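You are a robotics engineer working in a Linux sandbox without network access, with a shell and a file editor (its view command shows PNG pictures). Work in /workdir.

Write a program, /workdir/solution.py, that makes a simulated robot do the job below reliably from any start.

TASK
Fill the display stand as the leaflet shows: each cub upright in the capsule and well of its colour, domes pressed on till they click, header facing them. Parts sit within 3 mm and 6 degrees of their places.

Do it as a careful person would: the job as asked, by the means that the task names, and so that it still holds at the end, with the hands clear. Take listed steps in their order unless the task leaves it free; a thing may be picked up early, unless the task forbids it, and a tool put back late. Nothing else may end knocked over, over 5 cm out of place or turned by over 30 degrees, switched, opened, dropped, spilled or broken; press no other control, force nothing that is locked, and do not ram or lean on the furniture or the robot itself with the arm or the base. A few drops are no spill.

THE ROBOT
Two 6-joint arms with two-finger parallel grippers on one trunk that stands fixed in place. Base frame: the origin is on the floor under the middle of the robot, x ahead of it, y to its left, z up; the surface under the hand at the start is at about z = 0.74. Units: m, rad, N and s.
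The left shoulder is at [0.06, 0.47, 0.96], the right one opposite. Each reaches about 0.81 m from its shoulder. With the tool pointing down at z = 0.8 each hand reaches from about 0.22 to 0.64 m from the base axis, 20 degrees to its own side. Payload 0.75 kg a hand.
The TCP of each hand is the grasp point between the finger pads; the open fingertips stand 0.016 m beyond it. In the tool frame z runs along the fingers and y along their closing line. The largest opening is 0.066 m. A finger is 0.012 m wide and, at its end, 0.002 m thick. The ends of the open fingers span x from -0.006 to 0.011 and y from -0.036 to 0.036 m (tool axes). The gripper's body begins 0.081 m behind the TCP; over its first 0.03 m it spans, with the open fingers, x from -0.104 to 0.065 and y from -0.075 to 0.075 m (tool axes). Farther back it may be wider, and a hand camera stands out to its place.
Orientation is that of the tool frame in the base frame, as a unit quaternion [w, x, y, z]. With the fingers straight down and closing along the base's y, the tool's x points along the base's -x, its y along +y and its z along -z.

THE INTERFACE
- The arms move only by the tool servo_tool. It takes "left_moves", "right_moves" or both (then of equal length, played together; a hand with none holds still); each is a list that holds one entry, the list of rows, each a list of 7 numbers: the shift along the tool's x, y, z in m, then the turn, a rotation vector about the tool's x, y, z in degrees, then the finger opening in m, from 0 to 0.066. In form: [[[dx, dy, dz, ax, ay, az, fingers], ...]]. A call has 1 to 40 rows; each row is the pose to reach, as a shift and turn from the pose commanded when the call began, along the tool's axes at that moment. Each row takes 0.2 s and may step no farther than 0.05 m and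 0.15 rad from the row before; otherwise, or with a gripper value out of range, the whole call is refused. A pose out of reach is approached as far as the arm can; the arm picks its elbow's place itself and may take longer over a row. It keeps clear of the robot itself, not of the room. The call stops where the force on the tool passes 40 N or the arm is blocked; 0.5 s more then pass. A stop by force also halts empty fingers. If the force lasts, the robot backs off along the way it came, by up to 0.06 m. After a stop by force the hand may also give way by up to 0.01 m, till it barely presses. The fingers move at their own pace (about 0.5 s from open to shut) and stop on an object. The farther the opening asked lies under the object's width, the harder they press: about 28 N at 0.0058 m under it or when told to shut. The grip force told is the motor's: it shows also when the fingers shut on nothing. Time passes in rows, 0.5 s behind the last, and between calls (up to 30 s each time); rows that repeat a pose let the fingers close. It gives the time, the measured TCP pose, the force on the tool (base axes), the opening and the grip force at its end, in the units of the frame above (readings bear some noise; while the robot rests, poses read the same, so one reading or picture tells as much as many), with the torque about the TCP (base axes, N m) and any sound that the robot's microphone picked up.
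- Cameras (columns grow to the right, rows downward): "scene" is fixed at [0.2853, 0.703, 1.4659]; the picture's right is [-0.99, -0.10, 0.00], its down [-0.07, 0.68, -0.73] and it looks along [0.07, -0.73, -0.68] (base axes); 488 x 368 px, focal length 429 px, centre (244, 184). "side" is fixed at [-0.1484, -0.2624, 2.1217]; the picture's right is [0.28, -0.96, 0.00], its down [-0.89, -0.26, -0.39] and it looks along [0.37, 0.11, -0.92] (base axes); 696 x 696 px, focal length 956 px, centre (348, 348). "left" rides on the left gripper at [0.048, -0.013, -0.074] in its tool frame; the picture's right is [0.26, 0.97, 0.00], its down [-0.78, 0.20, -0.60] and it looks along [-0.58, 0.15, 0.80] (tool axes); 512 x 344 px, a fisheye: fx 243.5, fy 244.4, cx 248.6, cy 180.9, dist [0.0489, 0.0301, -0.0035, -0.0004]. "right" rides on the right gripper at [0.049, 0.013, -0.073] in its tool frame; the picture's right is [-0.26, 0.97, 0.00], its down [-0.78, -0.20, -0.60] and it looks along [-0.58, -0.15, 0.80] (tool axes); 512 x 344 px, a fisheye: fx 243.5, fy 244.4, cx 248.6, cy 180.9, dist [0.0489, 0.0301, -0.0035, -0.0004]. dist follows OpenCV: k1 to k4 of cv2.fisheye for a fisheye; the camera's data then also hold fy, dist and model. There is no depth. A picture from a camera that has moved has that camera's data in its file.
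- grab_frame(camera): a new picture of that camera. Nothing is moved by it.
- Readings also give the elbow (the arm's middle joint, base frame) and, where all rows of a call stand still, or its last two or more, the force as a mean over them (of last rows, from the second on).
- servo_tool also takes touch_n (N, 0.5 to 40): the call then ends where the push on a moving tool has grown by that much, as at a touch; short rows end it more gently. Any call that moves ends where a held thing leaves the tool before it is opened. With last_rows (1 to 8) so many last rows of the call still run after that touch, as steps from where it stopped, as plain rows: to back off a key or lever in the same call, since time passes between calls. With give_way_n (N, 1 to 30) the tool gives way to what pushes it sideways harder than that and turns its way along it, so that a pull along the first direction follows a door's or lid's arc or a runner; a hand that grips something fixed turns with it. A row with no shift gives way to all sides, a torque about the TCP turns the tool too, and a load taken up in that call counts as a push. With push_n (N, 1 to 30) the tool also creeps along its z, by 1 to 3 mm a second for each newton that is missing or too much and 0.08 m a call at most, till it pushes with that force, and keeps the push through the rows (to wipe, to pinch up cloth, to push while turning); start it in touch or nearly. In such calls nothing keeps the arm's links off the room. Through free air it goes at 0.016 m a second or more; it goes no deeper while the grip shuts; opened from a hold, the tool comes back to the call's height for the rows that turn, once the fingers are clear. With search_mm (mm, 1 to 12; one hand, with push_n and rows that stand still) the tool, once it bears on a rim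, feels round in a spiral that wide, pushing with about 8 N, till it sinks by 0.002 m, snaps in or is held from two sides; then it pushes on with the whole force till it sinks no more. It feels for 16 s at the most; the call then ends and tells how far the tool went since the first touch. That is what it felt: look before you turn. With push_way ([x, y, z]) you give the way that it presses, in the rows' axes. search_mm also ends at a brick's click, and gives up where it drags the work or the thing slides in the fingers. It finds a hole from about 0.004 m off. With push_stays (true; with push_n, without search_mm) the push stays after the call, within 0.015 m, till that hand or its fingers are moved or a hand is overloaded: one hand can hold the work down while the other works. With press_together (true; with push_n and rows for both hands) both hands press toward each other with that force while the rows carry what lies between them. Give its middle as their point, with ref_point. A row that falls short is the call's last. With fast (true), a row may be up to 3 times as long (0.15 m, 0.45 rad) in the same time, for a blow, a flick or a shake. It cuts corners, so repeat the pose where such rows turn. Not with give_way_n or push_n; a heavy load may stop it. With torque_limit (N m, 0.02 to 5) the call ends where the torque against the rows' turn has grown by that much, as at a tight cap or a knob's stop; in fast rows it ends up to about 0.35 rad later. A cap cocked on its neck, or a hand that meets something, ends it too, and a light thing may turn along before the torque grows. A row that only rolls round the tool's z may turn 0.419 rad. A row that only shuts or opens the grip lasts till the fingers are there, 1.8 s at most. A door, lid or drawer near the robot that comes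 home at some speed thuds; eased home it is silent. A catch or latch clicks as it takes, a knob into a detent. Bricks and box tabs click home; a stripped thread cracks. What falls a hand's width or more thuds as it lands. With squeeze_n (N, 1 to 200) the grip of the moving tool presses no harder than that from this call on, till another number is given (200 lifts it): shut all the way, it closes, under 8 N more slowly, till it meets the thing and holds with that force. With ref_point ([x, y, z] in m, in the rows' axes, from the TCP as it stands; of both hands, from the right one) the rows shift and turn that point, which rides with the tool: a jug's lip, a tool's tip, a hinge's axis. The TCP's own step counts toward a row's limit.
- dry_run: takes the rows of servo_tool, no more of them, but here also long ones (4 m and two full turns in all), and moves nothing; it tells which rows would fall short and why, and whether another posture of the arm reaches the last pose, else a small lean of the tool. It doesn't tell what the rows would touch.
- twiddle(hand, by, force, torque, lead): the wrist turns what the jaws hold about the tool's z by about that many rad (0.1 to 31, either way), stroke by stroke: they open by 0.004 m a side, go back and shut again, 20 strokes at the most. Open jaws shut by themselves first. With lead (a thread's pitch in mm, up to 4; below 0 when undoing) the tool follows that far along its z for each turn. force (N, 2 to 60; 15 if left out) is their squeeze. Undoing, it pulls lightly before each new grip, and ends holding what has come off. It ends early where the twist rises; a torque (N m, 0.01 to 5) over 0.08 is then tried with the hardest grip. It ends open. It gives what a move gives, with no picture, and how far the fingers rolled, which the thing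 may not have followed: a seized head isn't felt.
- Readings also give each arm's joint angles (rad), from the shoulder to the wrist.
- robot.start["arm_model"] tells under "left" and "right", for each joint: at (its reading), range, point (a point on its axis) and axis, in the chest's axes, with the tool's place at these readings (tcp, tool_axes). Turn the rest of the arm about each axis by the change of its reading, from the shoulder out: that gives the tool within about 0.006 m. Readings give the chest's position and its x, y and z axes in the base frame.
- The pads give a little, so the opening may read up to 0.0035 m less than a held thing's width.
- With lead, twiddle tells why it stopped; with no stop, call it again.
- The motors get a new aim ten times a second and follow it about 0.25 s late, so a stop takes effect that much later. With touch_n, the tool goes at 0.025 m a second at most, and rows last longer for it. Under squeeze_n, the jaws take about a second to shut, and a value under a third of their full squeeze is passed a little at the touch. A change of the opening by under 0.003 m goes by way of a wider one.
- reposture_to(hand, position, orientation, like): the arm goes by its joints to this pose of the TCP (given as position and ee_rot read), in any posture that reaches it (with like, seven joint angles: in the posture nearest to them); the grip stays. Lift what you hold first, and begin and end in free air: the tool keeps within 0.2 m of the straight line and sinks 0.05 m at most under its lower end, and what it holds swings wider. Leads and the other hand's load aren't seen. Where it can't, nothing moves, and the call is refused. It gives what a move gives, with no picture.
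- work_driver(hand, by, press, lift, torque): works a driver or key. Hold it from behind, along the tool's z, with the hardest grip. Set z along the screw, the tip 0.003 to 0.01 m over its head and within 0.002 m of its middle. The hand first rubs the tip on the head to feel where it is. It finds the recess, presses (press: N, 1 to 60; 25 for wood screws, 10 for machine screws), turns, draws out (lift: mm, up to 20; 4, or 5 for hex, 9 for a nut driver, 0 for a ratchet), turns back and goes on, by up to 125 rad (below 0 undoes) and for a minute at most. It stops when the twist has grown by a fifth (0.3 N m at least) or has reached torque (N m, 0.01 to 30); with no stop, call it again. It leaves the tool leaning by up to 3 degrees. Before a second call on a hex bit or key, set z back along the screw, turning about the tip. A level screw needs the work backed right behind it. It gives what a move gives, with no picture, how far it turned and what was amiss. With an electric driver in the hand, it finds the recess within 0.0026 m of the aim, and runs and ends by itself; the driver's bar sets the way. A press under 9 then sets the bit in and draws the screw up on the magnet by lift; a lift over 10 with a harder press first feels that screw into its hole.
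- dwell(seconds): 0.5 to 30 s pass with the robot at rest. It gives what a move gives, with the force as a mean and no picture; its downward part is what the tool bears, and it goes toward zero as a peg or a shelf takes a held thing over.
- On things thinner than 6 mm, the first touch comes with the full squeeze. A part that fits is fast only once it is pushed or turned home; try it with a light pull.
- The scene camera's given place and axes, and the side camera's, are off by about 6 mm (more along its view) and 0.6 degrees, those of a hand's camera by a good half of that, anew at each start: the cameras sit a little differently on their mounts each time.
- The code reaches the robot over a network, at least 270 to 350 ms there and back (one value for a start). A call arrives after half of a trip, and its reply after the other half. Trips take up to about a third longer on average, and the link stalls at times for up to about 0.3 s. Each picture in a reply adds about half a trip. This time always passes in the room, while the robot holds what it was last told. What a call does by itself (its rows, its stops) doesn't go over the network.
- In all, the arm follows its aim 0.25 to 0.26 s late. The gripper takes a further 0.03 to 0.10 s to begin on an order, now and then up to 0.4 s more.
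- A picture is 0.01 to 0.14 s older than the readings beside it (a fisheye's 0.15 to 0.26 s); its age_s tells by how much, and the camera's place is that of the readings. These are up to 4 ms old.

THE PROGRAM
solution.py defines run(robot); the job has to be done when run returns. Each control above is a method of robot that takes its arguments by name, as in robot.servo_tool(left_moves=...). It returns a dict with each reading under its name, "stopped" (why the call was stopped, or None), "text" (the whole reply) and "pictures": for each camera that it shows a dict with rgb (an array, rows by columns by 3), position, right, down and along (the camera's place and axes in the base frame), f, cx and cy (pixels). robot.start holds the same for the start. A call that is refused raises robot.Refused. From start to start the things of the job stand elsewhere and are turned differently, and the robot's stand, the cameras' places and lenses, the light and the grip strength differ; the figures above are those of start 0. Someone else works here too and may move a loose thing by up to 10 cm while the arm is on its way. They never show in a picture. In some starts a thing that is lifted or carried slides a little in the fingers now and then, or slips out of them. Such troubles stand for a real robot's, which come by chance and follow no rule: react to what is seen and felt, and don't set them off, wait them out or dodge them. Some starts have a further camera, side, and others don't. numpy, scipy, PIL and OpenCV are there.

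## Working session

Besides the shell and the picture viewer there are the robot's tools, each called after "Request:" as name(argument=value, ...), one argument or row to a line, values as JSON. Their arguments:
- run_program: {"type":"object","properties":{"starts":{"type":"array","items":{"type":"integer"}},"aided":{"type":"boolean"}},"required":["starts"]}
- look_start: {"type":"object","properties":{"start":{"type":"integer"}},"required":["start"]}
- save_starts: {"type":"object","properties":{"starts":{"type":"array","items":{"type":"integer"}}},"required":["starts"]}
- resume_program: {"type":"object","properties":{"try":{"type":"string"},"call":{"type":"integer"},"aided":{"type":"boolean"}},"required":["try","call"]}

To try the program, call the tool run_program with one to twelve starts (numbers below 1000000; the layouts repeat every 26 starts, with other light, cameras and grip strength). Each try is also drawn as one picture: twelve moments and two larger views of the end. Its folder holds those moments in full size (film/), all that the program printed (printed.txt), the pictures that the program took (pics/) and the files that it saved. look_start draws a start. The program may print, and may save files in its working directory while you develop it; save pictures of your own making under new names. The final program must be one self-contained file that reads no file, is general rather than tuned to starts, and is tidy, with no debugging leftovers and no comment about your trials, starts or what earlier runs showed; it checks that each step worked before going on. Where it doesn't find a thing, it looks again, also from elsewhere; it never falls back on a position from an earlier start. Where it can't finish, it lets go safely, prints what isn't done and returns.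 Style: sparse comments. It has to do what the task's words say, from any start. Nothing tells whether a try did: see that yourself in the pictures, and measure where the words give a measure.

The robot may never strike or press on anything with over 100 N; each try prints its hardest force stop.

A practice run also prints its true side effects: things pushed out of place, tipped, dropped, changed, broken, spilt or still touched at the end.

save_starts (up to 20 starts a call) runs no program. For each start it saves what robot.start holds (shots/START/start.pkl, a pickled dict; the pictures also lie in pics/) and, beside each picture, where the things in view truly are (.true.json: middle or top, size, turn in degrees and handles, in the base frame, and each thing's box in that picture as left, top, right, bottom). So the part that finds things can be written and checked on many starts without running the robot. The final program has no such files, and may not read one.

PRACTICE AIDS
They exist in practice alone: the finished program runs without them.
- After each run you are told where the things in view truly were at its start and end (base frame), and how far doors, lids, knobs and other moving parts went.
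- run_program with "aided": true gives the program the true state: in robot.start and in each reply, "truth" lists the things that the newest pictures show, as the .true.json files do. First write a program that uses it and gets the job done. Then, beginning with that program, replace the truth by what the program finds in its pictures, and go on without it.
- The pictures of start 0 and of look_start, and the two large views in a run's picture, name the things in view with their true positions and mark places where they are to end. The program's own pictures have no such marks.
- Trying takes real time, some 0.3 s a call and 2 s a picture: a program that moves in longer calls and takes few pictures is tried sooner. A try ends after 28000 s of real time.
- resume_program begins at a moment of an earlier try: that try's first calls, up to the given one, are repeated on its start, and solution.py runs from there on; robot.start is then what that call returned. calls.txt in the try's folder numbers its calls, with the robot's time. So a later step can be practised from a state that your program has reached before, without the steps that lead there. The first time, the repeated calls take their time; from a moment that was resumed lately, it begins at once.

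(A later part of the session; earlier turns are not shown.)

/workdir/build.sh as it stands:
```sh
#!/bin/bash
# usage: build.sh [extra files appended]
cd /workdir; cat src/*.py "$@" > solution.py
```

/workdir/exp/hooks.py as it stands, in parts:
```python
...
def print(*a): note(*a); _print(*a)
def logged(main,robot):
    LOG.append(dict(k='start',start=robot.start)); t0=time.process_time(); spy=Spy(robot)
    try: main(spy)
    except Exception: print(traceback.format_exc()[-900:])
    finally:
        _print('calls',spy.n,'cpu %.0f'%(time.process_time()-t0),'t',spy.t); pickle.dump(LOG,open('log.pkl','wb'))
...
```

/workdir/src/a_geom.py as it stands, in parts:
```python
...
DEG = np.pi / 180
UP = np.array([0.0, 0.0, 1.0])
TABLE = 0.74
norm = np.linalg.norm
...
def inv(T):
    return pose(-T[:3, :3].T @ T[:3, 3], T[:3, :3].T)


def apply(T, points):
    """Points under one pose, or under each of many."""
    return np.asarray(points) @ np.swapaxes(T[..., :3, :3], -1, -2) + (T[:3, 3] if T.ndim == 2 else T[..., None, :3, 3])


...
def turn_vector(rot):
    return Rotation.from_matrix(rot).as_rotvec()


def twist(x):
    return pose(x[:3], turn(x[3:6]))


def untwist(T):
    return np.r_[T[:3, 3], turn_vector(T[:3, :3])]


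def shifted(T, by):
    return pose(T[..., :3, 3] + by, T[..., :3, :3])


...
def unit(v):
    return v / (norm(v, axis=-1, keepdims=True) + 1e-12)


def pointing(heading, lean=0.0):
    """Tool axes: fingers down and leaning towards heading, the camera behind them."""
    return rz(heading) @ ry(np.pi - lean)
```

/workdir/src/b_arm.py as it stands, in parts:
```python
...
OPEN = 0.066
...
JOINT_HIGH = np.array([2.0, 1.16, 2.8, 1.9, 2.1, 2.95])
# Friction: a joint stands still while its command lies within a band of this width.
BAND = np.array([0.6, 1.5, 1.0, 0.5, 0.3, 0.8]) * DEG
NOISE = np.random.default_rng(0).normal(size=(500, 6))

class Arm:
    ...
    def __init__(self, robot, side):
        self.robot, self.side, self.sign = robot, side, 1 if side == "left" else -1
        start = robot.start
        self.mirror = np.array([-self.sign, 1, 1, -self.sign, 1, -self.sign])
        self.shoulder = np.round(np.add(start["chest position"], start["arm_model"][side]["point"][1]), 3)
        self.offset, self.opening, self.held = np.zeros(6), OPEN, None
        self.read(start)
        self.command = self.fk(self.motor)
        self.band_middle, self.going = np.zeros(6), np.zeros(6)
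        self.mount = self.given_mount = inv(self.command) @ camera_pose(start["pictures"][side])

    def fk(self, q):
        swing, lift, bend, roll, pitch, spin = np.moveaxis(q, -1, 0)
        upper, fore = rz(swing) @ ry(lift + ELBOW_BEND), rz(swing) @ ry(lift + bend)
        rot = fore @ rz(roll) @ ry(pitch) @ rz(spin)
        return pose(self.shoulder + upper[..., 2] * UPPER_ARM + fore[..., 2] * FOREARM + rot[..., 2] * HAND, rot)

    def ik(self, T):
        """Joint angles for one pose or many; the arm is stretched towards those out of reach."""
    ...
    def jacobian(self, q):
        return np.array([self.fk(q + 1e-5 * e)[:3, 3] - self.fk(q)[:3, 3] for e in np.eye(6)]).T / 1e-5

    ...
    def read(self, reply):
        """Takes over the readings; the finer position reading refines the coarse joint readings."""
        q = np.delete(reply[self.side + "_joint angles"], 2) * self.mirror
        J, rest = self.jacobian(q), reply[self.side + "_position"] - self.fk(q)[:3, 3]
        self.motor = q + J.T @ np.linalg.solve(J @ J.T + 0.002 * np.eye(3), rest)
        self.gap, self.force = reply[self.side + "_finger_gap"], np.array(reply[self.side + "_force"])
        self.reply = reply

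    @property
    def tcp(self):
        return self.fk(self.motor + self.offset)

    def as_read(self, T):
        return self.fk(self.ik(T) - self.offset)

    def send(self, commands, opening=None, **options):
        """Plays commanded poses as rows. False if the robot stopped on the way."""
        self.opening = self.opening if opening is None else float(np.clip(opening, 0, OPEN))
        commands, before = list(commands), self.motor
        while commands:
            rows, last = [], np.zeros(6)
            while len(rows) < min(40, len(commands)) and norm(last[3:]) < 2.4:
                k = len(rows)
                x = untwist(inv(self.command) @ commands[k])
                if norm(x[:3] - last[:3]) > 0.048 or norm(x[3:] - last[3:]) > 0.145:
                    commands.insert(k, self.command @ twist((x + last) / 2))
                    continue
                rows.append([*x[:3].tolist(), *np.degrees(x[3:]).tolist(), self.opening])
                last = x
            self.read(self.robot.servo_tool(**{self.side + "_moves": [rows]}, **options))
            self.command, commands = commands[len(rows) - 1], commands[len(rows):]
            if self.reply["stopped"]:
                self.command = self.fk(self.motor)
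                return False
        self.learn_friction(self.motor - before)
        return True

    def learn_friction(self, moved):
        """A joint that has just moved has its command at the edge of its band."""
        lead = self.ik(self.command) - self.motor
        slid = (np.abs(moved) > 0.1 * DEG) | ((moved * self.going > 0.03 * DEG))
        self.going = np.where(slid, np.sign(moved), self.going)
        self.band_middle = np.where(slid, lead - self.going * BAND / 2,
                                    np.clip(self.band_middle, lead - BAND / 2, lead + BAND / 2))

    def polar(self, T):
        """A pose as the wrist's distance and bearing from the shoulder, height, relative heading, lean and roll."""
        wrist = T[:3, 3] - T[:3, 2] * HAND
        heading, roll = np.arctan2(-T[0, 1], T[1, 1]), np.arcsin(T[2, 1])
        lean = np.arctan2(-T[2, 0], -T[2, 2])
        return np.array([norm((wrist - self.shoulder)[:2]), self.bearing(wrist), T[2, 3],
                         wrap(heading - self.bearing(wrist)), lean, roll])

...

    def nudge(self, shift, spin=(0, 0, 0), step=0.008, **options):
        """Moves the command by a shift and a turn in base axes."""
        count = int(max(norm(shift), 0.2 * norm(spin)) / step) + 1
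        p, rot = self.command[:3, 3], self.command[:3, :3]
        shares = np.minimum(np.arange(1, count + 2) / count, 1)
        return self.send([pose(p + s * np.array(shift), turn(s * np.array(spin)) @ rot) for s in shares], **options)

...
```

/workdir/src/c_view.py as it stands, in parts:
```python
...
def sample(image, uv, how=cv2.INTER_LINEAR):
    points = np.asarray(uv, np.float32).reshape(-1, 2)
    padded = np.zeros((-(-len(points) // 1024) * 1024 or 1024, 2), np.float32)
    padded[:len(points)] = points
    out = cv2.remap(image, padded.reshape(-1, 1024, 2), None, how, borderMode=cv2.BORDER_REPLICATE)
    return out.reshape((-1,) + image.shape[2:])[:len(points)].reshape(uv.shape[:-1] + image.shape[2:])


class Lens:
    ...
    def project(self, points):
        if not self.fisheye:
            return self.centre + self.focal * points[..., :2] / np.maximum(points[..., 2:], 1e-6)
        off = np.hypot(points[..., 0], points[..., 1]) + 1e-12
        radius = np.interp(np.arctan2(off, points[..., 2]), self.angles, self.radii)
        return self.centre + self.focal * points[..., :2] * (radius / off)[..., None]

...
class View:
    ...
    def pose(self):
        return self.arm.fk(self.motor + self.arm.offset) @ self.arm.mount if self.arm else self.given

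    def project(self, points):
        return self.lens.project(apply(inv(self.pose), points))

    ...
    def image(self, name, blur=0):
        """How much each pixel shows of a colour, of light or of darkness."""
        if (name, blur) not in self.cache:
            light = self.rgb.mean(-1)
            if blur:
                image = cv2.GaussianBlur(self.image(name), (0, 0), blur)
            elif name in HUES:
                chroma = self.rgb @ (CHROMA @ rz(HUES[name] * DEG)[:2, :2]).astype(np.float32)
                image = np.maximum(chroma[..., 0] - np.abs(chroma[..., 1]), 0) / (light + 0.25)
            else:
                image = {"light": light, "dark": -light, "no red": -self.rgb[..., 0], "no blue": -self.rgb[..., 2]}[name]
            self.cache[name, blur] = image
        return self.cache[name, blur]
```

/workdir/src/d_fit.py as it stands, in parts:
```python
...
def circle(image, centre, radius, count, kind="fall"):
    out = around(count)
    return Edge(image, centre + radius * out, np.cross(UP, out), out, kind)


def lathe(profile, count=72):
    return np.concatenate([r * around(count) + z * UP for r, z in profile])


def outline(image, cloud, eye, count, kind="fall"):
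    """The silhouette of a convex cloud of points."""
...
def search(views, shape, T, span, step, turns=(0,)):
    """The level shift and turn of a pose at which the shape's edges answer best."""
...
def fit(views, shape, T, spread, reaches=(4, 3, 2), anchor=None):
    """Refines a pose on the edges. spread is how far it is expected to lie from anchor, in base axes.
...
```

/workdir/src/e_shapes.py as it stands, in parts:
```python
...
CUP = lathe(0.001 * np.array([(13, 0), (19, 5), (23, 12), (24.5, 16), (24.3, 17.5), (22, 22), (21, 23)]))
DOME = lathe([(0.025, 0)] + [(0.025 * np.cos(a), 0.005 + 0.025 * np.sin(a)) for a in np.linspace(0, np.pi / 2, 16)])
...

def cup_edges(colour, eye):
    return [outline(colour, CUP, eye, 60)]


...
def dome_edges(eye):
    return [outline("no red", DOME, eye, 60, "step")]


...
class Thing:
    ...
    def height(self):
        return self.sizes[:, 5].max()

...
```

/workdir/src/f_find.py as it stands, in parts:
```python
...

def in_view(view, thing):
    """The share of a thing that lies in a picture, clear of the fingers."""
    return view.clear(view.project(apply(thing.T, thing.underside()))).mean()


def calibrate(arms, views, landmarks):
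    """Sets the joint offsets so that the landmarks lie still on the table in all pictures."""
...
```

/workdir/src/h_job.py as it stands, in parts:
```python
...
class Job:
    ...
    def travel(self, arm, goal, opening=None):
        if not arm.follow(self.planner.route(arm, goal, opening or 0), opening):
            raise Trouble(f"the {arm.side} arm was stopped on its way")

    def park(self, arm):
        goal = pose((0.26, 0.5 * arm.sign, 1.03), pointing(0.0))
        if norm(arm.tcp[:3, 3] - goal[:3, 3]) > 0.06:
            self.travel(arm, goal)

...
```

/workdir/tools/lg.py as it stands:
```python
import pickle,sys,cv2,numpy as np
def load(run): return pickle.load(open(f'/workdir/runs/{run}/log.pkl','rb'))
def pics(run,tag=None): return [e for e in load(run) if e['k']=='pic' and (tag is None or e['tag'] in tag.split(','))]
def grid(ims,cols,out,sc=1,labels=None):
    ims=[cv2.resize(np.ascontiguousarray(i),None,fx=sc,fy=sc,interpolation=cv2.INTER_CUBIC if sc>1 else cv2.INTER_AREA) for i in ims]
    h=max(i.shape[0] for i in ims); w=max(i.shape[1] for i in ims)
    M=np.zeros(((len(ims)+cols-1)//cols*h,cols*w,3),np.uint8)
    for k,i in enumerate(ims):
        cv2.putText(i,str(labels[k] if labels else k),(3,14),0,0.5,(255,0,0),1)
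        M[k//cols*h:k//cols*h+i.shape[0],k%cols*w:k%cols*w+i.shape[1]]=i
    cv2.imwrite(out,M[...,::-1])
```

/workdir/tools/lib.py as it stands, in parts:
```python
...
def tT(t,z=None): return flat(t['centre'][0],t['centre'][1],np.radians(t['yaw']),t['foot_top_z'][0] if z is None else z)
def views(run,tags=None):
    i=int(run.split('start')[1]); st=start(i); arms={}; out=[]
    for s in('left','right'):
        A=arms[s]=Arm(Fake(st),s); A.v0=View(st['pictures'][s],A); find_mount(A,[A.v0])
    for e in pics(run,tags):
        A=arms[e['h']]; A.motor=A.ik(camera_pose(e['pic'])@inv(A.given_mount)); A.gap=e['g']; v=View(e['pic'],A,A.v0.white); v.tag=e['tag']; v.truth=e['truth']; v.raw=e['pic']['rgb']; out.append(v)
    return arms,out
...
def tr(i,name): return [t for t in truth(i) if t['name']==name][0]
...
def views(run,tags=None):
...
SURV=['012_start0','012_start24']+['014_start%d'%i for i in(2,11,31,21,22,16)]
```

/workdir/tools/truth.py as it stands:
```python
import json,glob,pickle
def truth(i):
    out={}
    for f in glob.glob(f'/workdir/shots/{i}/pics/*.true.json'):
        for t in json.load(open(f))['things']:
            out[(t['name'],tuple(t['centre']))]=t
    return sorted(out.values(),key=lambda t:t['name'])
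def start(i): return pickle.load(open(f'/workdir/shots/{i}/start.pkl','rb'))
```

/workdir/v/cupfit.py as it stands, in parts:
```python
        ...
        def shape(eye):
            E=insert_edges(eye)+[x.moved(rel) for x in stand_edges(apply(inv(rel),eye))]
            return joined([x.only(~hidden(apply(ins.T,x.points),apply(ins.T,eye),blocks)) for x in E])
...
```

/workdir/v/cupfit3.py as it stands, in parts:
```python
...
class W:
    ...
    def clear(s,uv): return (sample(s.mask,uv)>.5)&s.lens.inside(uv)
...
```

View /workdir/v/a.png

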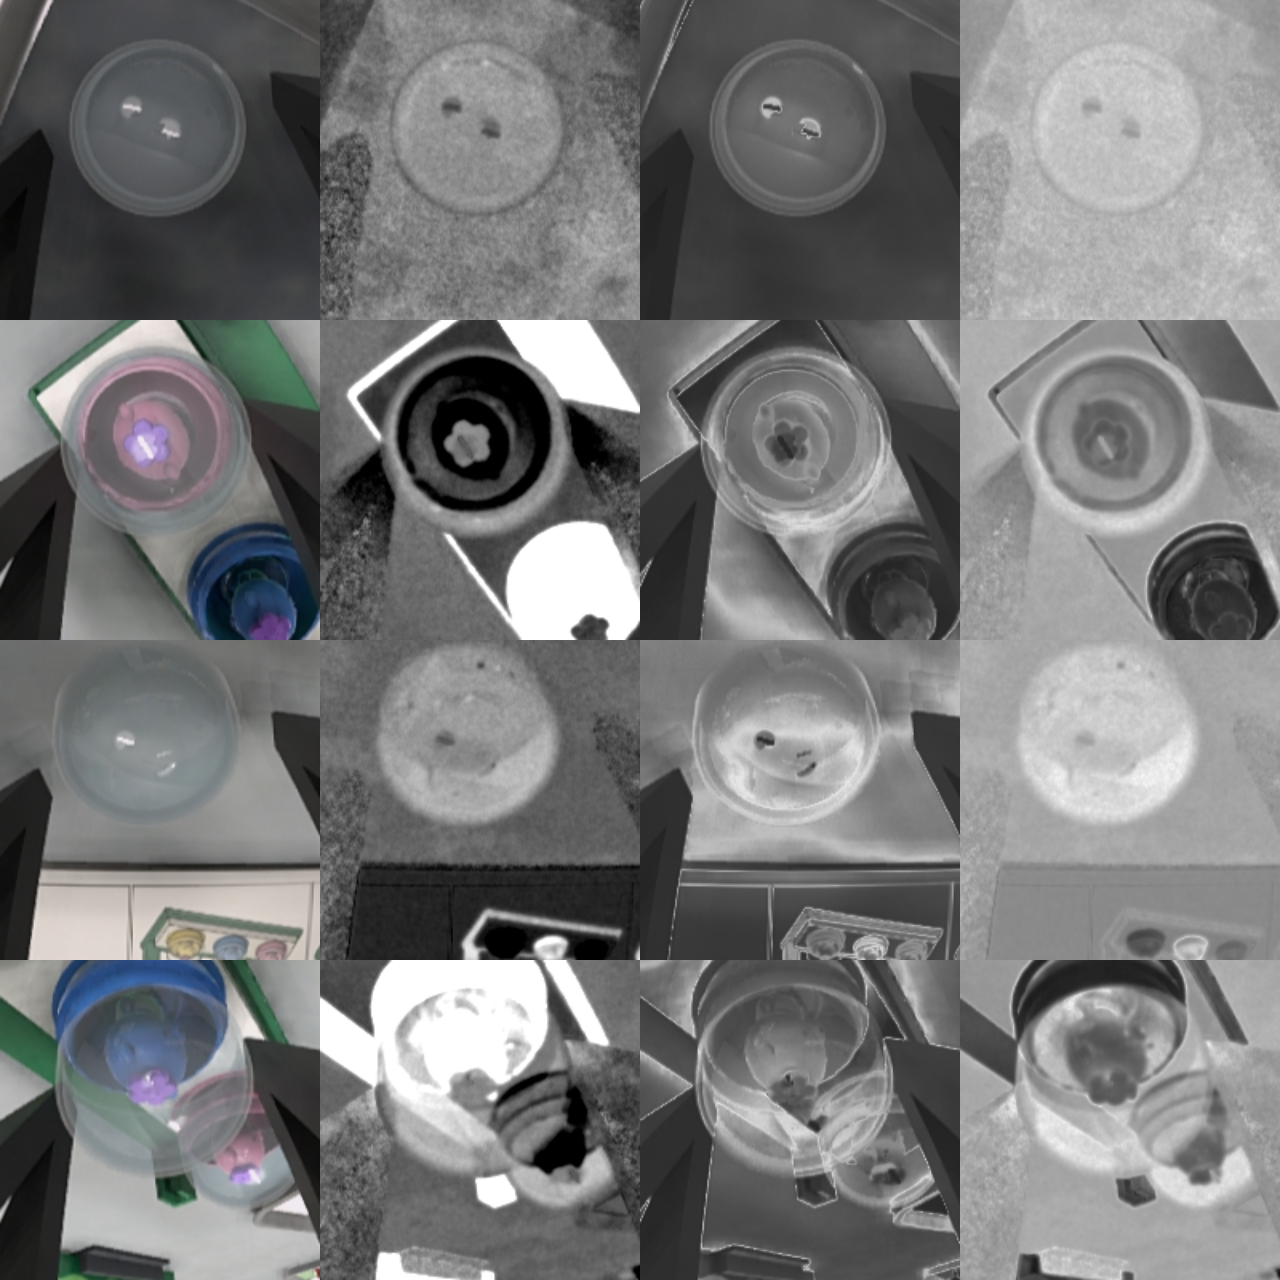

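```bash
cd /workdir && export OMP_NUM_THREADS=1; python3 - <<'EOF'
import re
p='src/c_view.py'; s=open(p).read()
s=s.replace('''            else:
                image = {"light"''','''            elif name == "glass":
                tint = (self.rgb - light[..., None]) / (light[..., None] + 0.1) - np.float32([-0.05, 0.02, 0.03])
                image = np.minimum(light, 0.65) - 0.2 * np.log(norm(cv2.GaussianBlur(tint, (0, 0), 0.8), axis=-1) + 0.03)
            else:
                image = {"light"''').replace("of a colour, of light or of darkness.","of a colour, of light, of darkness or of a dome's bluish haze.")
open(p,'w').write(s)
p='src/e_shapes.py'; s=open(p).read()
s=re.sub(r'CUP = lathe.*\n','CUP = lathe([(0.0247 * np.sqrt(1 - ((z - 0.02) / 0.022) ** 2), z) for z in np.linspace(0, 0.0183, 12)] + [(0.0204, 0.0233)])\n',s)
s=s.replace('''def cup_edges(colour, eye):
    return [outline(colour, CUP, eye, 60)]''','''def cup_edges(colour, eye, seated=False):
    """In its well, a cup's outline is lost in the well's ring of the same colour."""
    lip = [circle("dark", 0.0237 * UP, 0.0196, 48), circle("light", 0.0233 * UP, 0.02045, 48, "ridge")]
    return lip if seated else lip + [outline(colour, CUP, eye, 60)]''')
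s=s.replace('outline("no red", DOME, eye, 60, "step")','outline("glass", DOME, eye, 90)')
open(p,'w').write(s)
EOF
cat > v/domefit3.py <<'EOF'
exec(open('/workdir/tools/lib.py').read())
for run in ['016_start2','016_start24','016_start15','015_start18']:
    L=load(run); arms,V=views(run); P=[e for e in L if e['k']=='pic']; out=[]
    for e,v in zip(P,V):
        v.arm.offset=e['off']; tcp=v.arm.fk(v.motor+v.arm.offset)
        if e['held'] is None or e['state'][e['held']][0]!='dome' or e['g']<.04:
            if out: print(run[-2:],' | '.join(out)); out=[]
            continue
        if not out: H=inv(tcp)@e['state'][e['held']][2]
        T=search([v],dome_edges,tcp@H,.005,.001); T,q,_=fit([v],dome_edges,T,(.003,.003,.003,.005,.005,1e-4),(5,3,2),tcp@H)
        if not out: H=inv(tcp)@T
        out.append('%d q%.2f '%(e['n'],q)+'%.1f %.1f %.1f'%tuple(apply(inv(tcp)@T,.0035*UP)*1000))
EOF
python3 v/domefit3.py
```

```text
t2 204 q0.82 5.6 0.1 13.0 | 206 q0.70 5.2 0.2 13.3 | 208 q0.53 5.6 0.6 13.6 | 210 q0.62 5.6 -0.2 14.7 | 212 q0.77 5.7 -0.3 15.1
t2 244 q1.00 3.8 -0.2 13.6 | 246 q0.92 3.8 -0.2 13.6 | 249 q0.62 3.3 0.1 14.3 | 251 q0.80 3.4 -0.1 14.1 | 253 q0.33 6.7 -0.8 12.9
24 223 q1.00 2.2 -0.2 15.6 | 225 q1.00 2.3 -0.2 15.5 | 228 q0.51 0.8 0.2 17.1 | 230 q0.86 0.7 0.2 19.3 | 232 q0.84 1.0 -0.0 18.4
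24 244 q0.66 5.8 -0.3 15.5 | 246 q0.80 5.5 -0.3 15.5 | 248 q0.78 5.6 -0.4 15.8 | 250 q0.77 5.7 -0.3 15.3 | 252 q0.65 6.2 0.3 12.2
24 263 q1.00 1.9 -0.0 12.9 | 265 q1.00 1.9 -0.0 13.0 | 268 q0.88 1.2 -0.2 15.8 | 270 q0.76 1.2 -0.2 16.1 | 272 q0.64 2.0 0.8 14.3
15 186 q0.80 8.2 -0.1 16.9 | 188 q0.68 8.4 0.3 14.7 | 190 q0.56 8.2 -0.1 15.3 | 192 q0.75 8.4 -0.0 16.0 | 194 q0.53 7.7 -0.4 17.7
15 205 q1.00 0.8 -0.2 12.3 | 207 q1.00 0.8 -0.3 12.3 | 210 q0.56 0.2 1.0 13.7 | 212 q0.63 -0.3 0.0 15.1 | 214 q0.59 2.1 1.2 12.5
15 225 q0.57 4.8 1.7 17.8 | 227 q0.82 6.6 0.0 13.6 | 230 q0.51 6.5 -0.7 16.2 | 232 q0.73 6.7 -0.5 16.2 | 234 q0.59 7.8 0.3 14.8
18 190 q0.85 3.5 -0.1 13.4 | 192 q0.82 2.8 -0.4 16.4 | 194 q0.85 3.3 -0.2 15.9 | 196 q0.66 3.5 -0.2 14.9 | 198 q0.68 3.3 -0.3 15.7
18 209 q0.78 1.5 0.1 14.9 | 211 q0.68 1.7 -0.4 15.9 | 213 q0.83 2.1 -0.0 14.2 | 215 q0.83 2.6 -0.2 13.1 | 217 q0.89 2.6 -0.2 13.0
18 229 q0.67 7.5 -1.4 12.9 | 231 q0.64 7.7 -0.8 12.9 | 234 q0.75 7.3 0.0 12.9 | 236 q0.61 8.0 -0.2 12.4 | 238 q0.65 8.2 -0.3 12.7
```

```bash
cd /workdir && export OMP_NUM_THREADS=1; python3 - <<'EOF'
p='src/b_arm.py'; s=open(p).read()
s=s.replace('''# Friction: a joint stands still while its command lies within a band of this width.
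BAND = np.array([0.6, 1.5, 1.0, 0.5, 0.3, 0.8]) * DEG
''','''STIFFNESS = np.array([43, 265, 227, 10, 37, 10])
''')
s=s.replace('''        self.band_middle, self.going = np.zeros(6), np.zeros(6)
''','''        self.play = np.zeros(6)
''')
a=s.index('    def send(self'); b=s.index('    def polar(self')
s=s[:a]+'''    @property
    def band(self):
        """Friction: a joint stands still while its command moves within a band of this width."""
        return np.array([0.57, 3.5 * self.polar(self.tcp)[0], 0.75, 0.15, 0.15, 0.5]) * DEG

    def send(self, commands, opening=None, **options):
        """Plays commanded poses as rows. False if the robot stopped or fell short on the way."""
        self.opening = self.opening if opening is None else float(np.clip(opening, 0, OPEN))
        commands, before, aims = list(commands), self.motor, self.ik(np.array([self.command, *commands]))
        while commands:
            rows, last = [], np.zeros(6)
            while len(rows) < min(40, len(commands)) and norm(last[3:]) < 2.4:
                k = len(rows)
                x = untwist(inv(self.command) @ commands[k])
                if norm(x[:3] - last[:3]) > 0.048 or norm(x[3:] - last[3:]) > 0.145:
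                    commands.insert(k, self.command @ twist((x + last) / 2))
                    continue
                rows.append([*x[:3].tolist(), *np.degrees(x[3:]).tolist(), self.opening])
                last = x
            self.read(self.robot.servo_tool(**{self.side + "_moves": [rows]}, **options))
            self.command, commands = commands[len(rows) - 1], commands[len(rows):]
            if self.reply["stopped"] or "out of reach" in self.reply["text"]:
                self.command, self.play = self.fk(self.motor), np.zeros(6)
                return False
        self.track_play(np.diff(aims, axis=0), self.motor - before)
        return True

    def track_play(self, steps, moved):
        """Keeps where each joint's command lies in its band, from -1 to 1."""
        half, net = self.band / 2, steps.sum(0)
        slid = (np.abs(moved) > 0.15 * DEG) & (moved * net > 0)
        seen = np.where(slid, np.sign(moved), np.clip(self.play + (net - moved) / half, -1, 1))
        for step in steps:
            self.play = np.clip(self.play + step / half, -1, 1)
        self.play = np.where(np.abs(steps).sum(0) < np.abs(net) + 0.1 * DEG, seen, self.play)

'''+s[b:]
a=s.index('    def nudge(self')
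s=s[:a]+'''    def nudge(self, shift, **options):
        """Shifts the command, in base axes."""
        count = int(norm(shift) / 0.008) + 1
        shares = np.minimum(np.arange(1, count + 3) / count, 1)
        return self.send([shifted(self.command, s * np.array(shift)) for s in shares], **options)

    def miss(self, goal):
        """The shift and the turn that would take the hand to a pose."""
        goal, here = self.as_read(goal), self.fk(self.motor)
        return goal[:3, 3] - here[:3, 3], turn_vector(goal[:3, :3] @ here[:3, :3].T)

    def command_for(self, wanted, rot):
        """The command with given axes that, for all the doubt about the friction, best shifts the hand as wanted."""
        gaps = np.array([1 - self.play, -1 - self.play])[:, None] * self.band / 2
        upper, lower = gaps + NOISE[:32].reshape(2, 16, 6) * (0.2 * np.abs(gaps) + 0.03 * DEG)
        command, aim, shift = pose(self.command[:3, 3], rot), self.ik(self.command), wanted
        for spread in (0.006, 0.002, 0.0007, 0.0002):
            shifts = shift + spread * NOISE[:, :3] * (np.arange(len(NOISE)) > 0)[:, None]
            step = (self.ik(shifted(command, shifts)) - aim)[:, None]
            moved = np.maximum(step - upper, 0) + np.minimum(step - lower, 0)
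            reached = self.fk(self.motor + moved)[..., :3, 3] - self.fk(self.motor)[:3, 3]
            cost = ((reached - wanted) ** 2 @ (1, 1, 0.4)).mean(1) + 0.002 * ((shifts - wanted) ** 2).sum(1)
            shift = shifts[cost.argmin()]
        return shifted(command, shift)

    def steer(self, goal, turning=False, **options):
        """Takes the hand straight to a pose or, without turning, to its position."""
        wanted, rot = self.miss(goal)[0], self.command[:3, :3]
        if turning:
            move = self.ik(goal) - self.offset - self.motor
            slack = (np.clip(move / (0.2 * DEG), -1, 1) - self.play) * self.band / 2
            rot = self.fk(self.ik(self.command) + move + slack)[:3, :3]
        last = self.command_for(wanted, rot)
        first = self.command_for(0.003 * unit(wanted), self.command[:3, :3]) if norm(wanted) > 0.007 else last
        way = untwist(inv(first) @ last)
        shares = np.linspace(0, 1, int(np.ceil(max(norm(way[:3]), 0.2 * norm(way[3:])) / 0.008)) + 1)
        return self.send([first @ twist(s * way) for s in shares] + [last] * 3, **options)

    def settle(self, goal, within, tries=3):
        """Steers until the hand is that near a position, or twice that in height."""
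        for _ in range(tries):
            if norm(self.miss(goal)[0] * (1, 1, 0.5)) > within and not self.steer(goal):
                return False
        return True

    def bear_down(self, force):
        """Adds to the downward push of a hand that rests on something, without pushing it sideways."""
        J = self.jacobian(self.motor)
        return self.nudge(-force * (J / STIFFNESS) @ J[2])

    def grip(self, opening, **options):
        return self.send([self.command] * 3, opening, **options)
'''
open(p,'w').write(s)
EOF
cat > exp/e10.py <<'EOF'
def main(robot):
    job=Job(robot); D=[]; rng=np.random.default_rng(1); f=lambda v:' '.join('%4.1f'%(x*1000) for x in v)
    for A in job.arms: job.park(A)
    for A in job.arms:
        k=0
        while k<7:
            G=pose((rng.uniform(.3,.56),rng.uniform(-.12,.4)*A.sign,.87),pointing(rng.uniform(-3.14,3.14),rng.uniform(-.2,.6)))
            if A.slack(G)<0.02 or A.slack(shifted(G,.06*UP))<0: continue
            k+=1; job.travel(A,shifted(G,.045*UP)); r=[A.miss(shifted(G,.045*UP))[0]]
            G=shifted(G,rng.normal(size=3)*.003); H=shifted(G,.018*UP); A.steer(H,True); r.append(A.miss(H)[0]); w=A.miss(H)[1]
            G=shifted(G,rng.normal(size=3)*.0007); H=shifted(G,.005*UP); A.steer(H); r.append(A.miss(H)[0])
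            n=robot.n; A.settle(H,.0007); r.append(A.miss(H)[0]); n=robot.n-n
            A.steer(G); r.append(A.miss(G)[0]); A.grip(.06); r.append(A.miss(G)[0])
            H=shifted(A.tcp,.012*UP); A.steer(H); r.append(A.miss(H)[0]); H=shifted(G,.045*UP); A.steer(H); r.append(A.miss(H)[0])
            D.append('d%.2f w%.1f n%d '%(A.polar(G)[0],norm(w)/DEG,n)+'|'.join(map(f,r)))
        job.park(A)
    open('d.txt','w').write('\n'.join(D))
def run(robot): logged(main,robot)
EOF
./build.sh exp/hooks.py exp/e10.py
```

```text
(no output)
```

Request:
run_program(
  starts=[24],
  aided=true,
)

```text
start 24: the program ran to its end; ended at 319 s after 126 calls; force stops 0; side effects: none; picture: runs/020_start24/film.png
truly, at the start (base frame, m): display stand middle [0.438, -0.004, 0.759], turned -88.0 degrees; well insert middle [0.302, 0.024, 0.747], turned -80.0 degrees; header card middle [0.638, 0.28, 0.801], turned -81.0 degrees; pink capsule cup middle [0.457, -0.198, 0.751], turned -26.0 degrees; pink cub middle [0.548, -0.026, 0.758], turned 146.0 degrees; blue capsule cup middle [0.329, -0.163, 0.751], turned 103.0 degrees; blue cub middle [0.297, 0.341, 0.758], turned -76.0 degrees; yellow capsule cup middle [0.297, -0.284, 0.751], turned 97.0 degrees; yellow cub middle [0.545, 0.115, 0.758], turned 142.0 degrees; capsule dome middle [0.376, -0.354, 0.759], turned -98.0 degrees; capsule dome middle [0.587, -0.109, 0.755], turned 154.0 degrees; capsule dome middle [0.49, -0.38, 0.759], turned -101.0 degrees; cub tray middle [0.394, 0.298, 0.748], turned -65.0 degrees; capsule tray middle [0.456, -0.326, 0.748], turned -98.0 degrees; card holder middle [0.637, 0.28, 0.752], turned -81.0 degrees
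truly, at the end (base frame, m): display stand middle [0.438, -0.004, 0.759], turned -88.0 degrees; well insert middle [0.302, 0.024, 0.747], turned -80.0 degrees; header card middle [0.638, 0.28, 0.801], turned -81.0 degrees; pink capsule cup middle [0.457, -0.198, 0.751], turned -26.0 degrees; pink cub middle [0.548, -0.026, 0.758], turned 146.0 degrees; blue capsule cup middle [0.329, -0.163, 0.751], turned 103.0 degrees; blue cub middle [0.297, 0.341, 0.758], turned -76.0 degrees; yellow capsule cup middle [0.297, -0.284, 0.751], turned 97.0 degrees; yellow cub middle [0.545, 0.115, 0.758], turned 142.0 degrees; capsule dome middle [0.376, -0.354, 0.759], turned -98.0 degrees; capsule dome middle [0.587, -0.109, 0.755], turned 154.0 degrees; capsule dome middle [0.49, -0.38, 0.759], turned -101.0 degrees; road wheel middle [0.405, 0.649, 0.751], turned -90.0 degrees; cub tray middle [0.394, 0.298, 0.748], turned -65.0 degrees; collar middle [0.404, 0.708, 0.75], turned -90.0 degrees; drive gear middle [0.472, 0.645, 0.757], turned 30.0 degrees
calls 126 cpu 6 t 319.1
```

```bash
cd /workdir && cat $(ls runs/*/d.txt | tail -1)
```

```text
d0.44 w0.7 n3  1.7 -0.2 -0.6|-1.0  0.4  0.1| 1.0  0.1  0.8|-0.3  0.5 -0.4| 0.6 -0.2  0.5| 0.9  0.0  1.3|-0.2  0.3  0.5| 0.6  0.0 -1.2
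d0.46 w0.3 n0 -0.2 -2.3 -0.7| 1.5 -0.3  0.0|-0.5  0.3  0.3|-0.5  0.3  0.3| 0.8 -0.2  0.9| 1.0 -0.2  1.3| 0.1  1.1  1.5| 0.1  0.3 -1.9
d0.54 w0.1 n1 -1.3 -2.9 -0.8|-0.3  0.0  2.1|-0.0  0.5 -1.8| 0.3  0.5 -0.5| 0.8  0.3  0.7| 0.8  0.5  0.8| 0.3 -0.8  2.3| 0.4  1.1 -3.4
d0.43 w0.4 n1  0.4  3.1  3.4| 0.7 -0.3  3.3|-0.9  0.3 -0.6| 0.1 -0.5  0.5| 0.5 -0.6  0.1| 0.7 -0.7  0.3| 0.1  0.0  0.9|-0.3  0.6 -0.2
d0.49 w0.4 n0  3.9  2.5 -0.5| 0.1  1.0 -0.6| 0.1  0.1  0.6| 0.1  0.1  0.6| 0.2 -0.2 -0.5| 0.3 -0.5  0.8|-0.5  1.0 -0.1|-0.1  0.1 -0.4
d0.39 w0.6 n1 -2.8  0.4  2.5| 0.7 -0.1  1.9|-0.7  0.7 -0.2| 0.5 -0.3  0.7| 0.8  0.2  0.5| 0.8  0.3  0.5|-1.1  0.7 -0.5| 0.9 -0.3  0.3
d0.50 w0.3 n0  2.3  2.5 -1.3|-0.5 -1.2 -0.2| 0.3  0.1  0.2| 0.3  0.1  0.2| 0.0  0.5  0.0| 0.3  0.5  0.3| 1.0 -0.3  2.0|-0.2  0.9 -1.9
d0.53 w0.5 n0 -1.6  1.6 -0.1| 0.1  0.3 -1.5|-0.4 -0.3  0.2|-0.4 -0.3  0.2|-0.3  0.0  0.0|-0.1  0.2  0.5| 0.7  1.4  3.7|-0.4 -0.9 -3.5
d0.52 w0.6 n3  1.6 -2.8  9.7| 0.5  0.4  2.3| 0.3  0.6  1.2|-0.9  0.8  0.2|-0.7 -0.6 -0.9|-0.4 -0.6 -0.6| 0.4 -0.1  0.1| 0.9 -0.1 -1.3
d0.30 w0.4 n0 -0.6 -4.0  1.0| 0.2 -0.2  1.5| 0.5 -0.4 -0.3| 0.5 -0.4 -0.3| 0.2 -0.2  0.6| 0.4 -0.0  0.8| 0.7  0.6  0.4| 0.3  0.6 -0.1
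d0.40 w0.2 n1  2.3  2.2 -0.1|-0.4 -0.1 -0.9|-0.6  0.4  0.8| 0.1 -0.5  0.9| 0.5 -0.3  0.1| 0.5 -0.4  0.1| 0.2  0.0 -1.1| 0.4  0.7  0.5
d0.54 w0.3 n3 -1.2  2.5 -0.9|-1.4 -0.3 -0.2| 0.3 -0.6 -1.1|-0.4  0.4  1.7|-0.2  0.3  0.6|-0.1  0.4  0.9| 0.4  1.2  1.8|-1.4 -0.7 -2.3
d0.56 w0.3 n2  2.1 -2.9  0.5| 0.9 -0.9  2.8| 0.9 -0.5  0.7| 0.1 -0.2  0.9|-0.7  0.4 -1.5|-0.6  0.6 -1.2| 0.1  0.3  1.4|-1.4  0.3 -3.8
d0.54 w0.2 n2 -2.5  0.2  9.4| 0.8 -0.2  0.1| 1.0 -0.8  2.3|-0.3  0.4  0.1|-0.9 -0.0 -0.4|-1.0 -0.2 -0.5|-1.1 -0.3 -0.4|-0.9 -0.2 -3.3
```

```bash
cd /workdir && export OMP_NUM_THREADS=1
python3 - <<'EOF'
p='src/f_find.py'; s=open(p).read()
s=s.replace('''def in_view(view, thing):''','''CELL = 0.003
CELLS = np.stack(np.meshgrid(np.arange(0.14, 0.9, CELL), np.arange(-0.66, 0.72, CELL), indexing="ij"), -1)


class Chart:
    """The table from above, as the mean of several pictures laid out at a given height."""

    def __init__(self, views):
        self.views = views
        self.level = functools.lru_cache(None)(self.level)

    def level(self, name, z):
        points, total, weights = np.dstack([CELLS, np.full(CELLS.shape[:2], TABLE + z)]), 0, 1e-9
        for view in self.views:
            uv, far = view.project(points), norm(points - view.pose[:3, 3], axis=-1)
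            weight = view.clear(uv) * (0.3 / np.maximum(far, 0.3)) ** 4
            total, weights = total + weight * sample(view.image(name), uv), weights + weight
        return (total / weights).astype(np.float32)


def in_view(view, thing):''')
open(p,'w').write(s)
EOF
cat >> tools/lib.py <<'EOF'
SURV+=['015_start18','016_start15']
def surveyed(run):
    """arms, survey views, calibrated from the truth (cached)"""
    import os
    arms,V=views(run,'survey,park'); i=int(run.split('start')[1]); f='/workdir/v/off_%s.pkl'%run
    if not os.path.exists(f):
        calibrate(list(arms.values()),V,[Thing('stand','',tT(tr(i,'display stand'))),Thing('insert','',tT(tr(i,'well insert')))]); pickle.dump([a.offset for a in arms.values()],open(f,'wb'))
    for a,o in zip(arms.values(),pickle.load(open(f,'rb'))): a.offset=o
    return list(arms.values()),V
EOF
cat > v/ch1.py <<'EOF'
exec(open('/workdir/tools/lib.py').read())
import time
ims=[]
for run in sys.argv[1:]:
    arms,V=surveyed(run); t=time.time(); C=Chart(V)
    for v in V:
        for k in range(3): v.cache['c%d'%k,0]=v.rgb[...,k].copy()
    im=np.dstack([C.level('c%d'%k,.008) for k in range(3)]); print(len(V),time.time()-t)
    ims.append(np.clip(im*170,0,255).astype(np.uint8)[::-1,::-1])
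    g=C.level('glass',.012); ims.append(np.dstack([np.clip((g-.8)*500,0,255).astype(np.uint8)]*3)[::-1,::-1])
grid([cv2.resize(i,None,fx=1.7,fy=1.7) for i in ims],2,'v/a.png',1,['']*len(ims))
EOF
python3 v/ch1.py 012_start24 014_start2 014_start21
```

```text
20 1.3915669918060303
20 1.5577023029327393
20 1.6796884536743164
```

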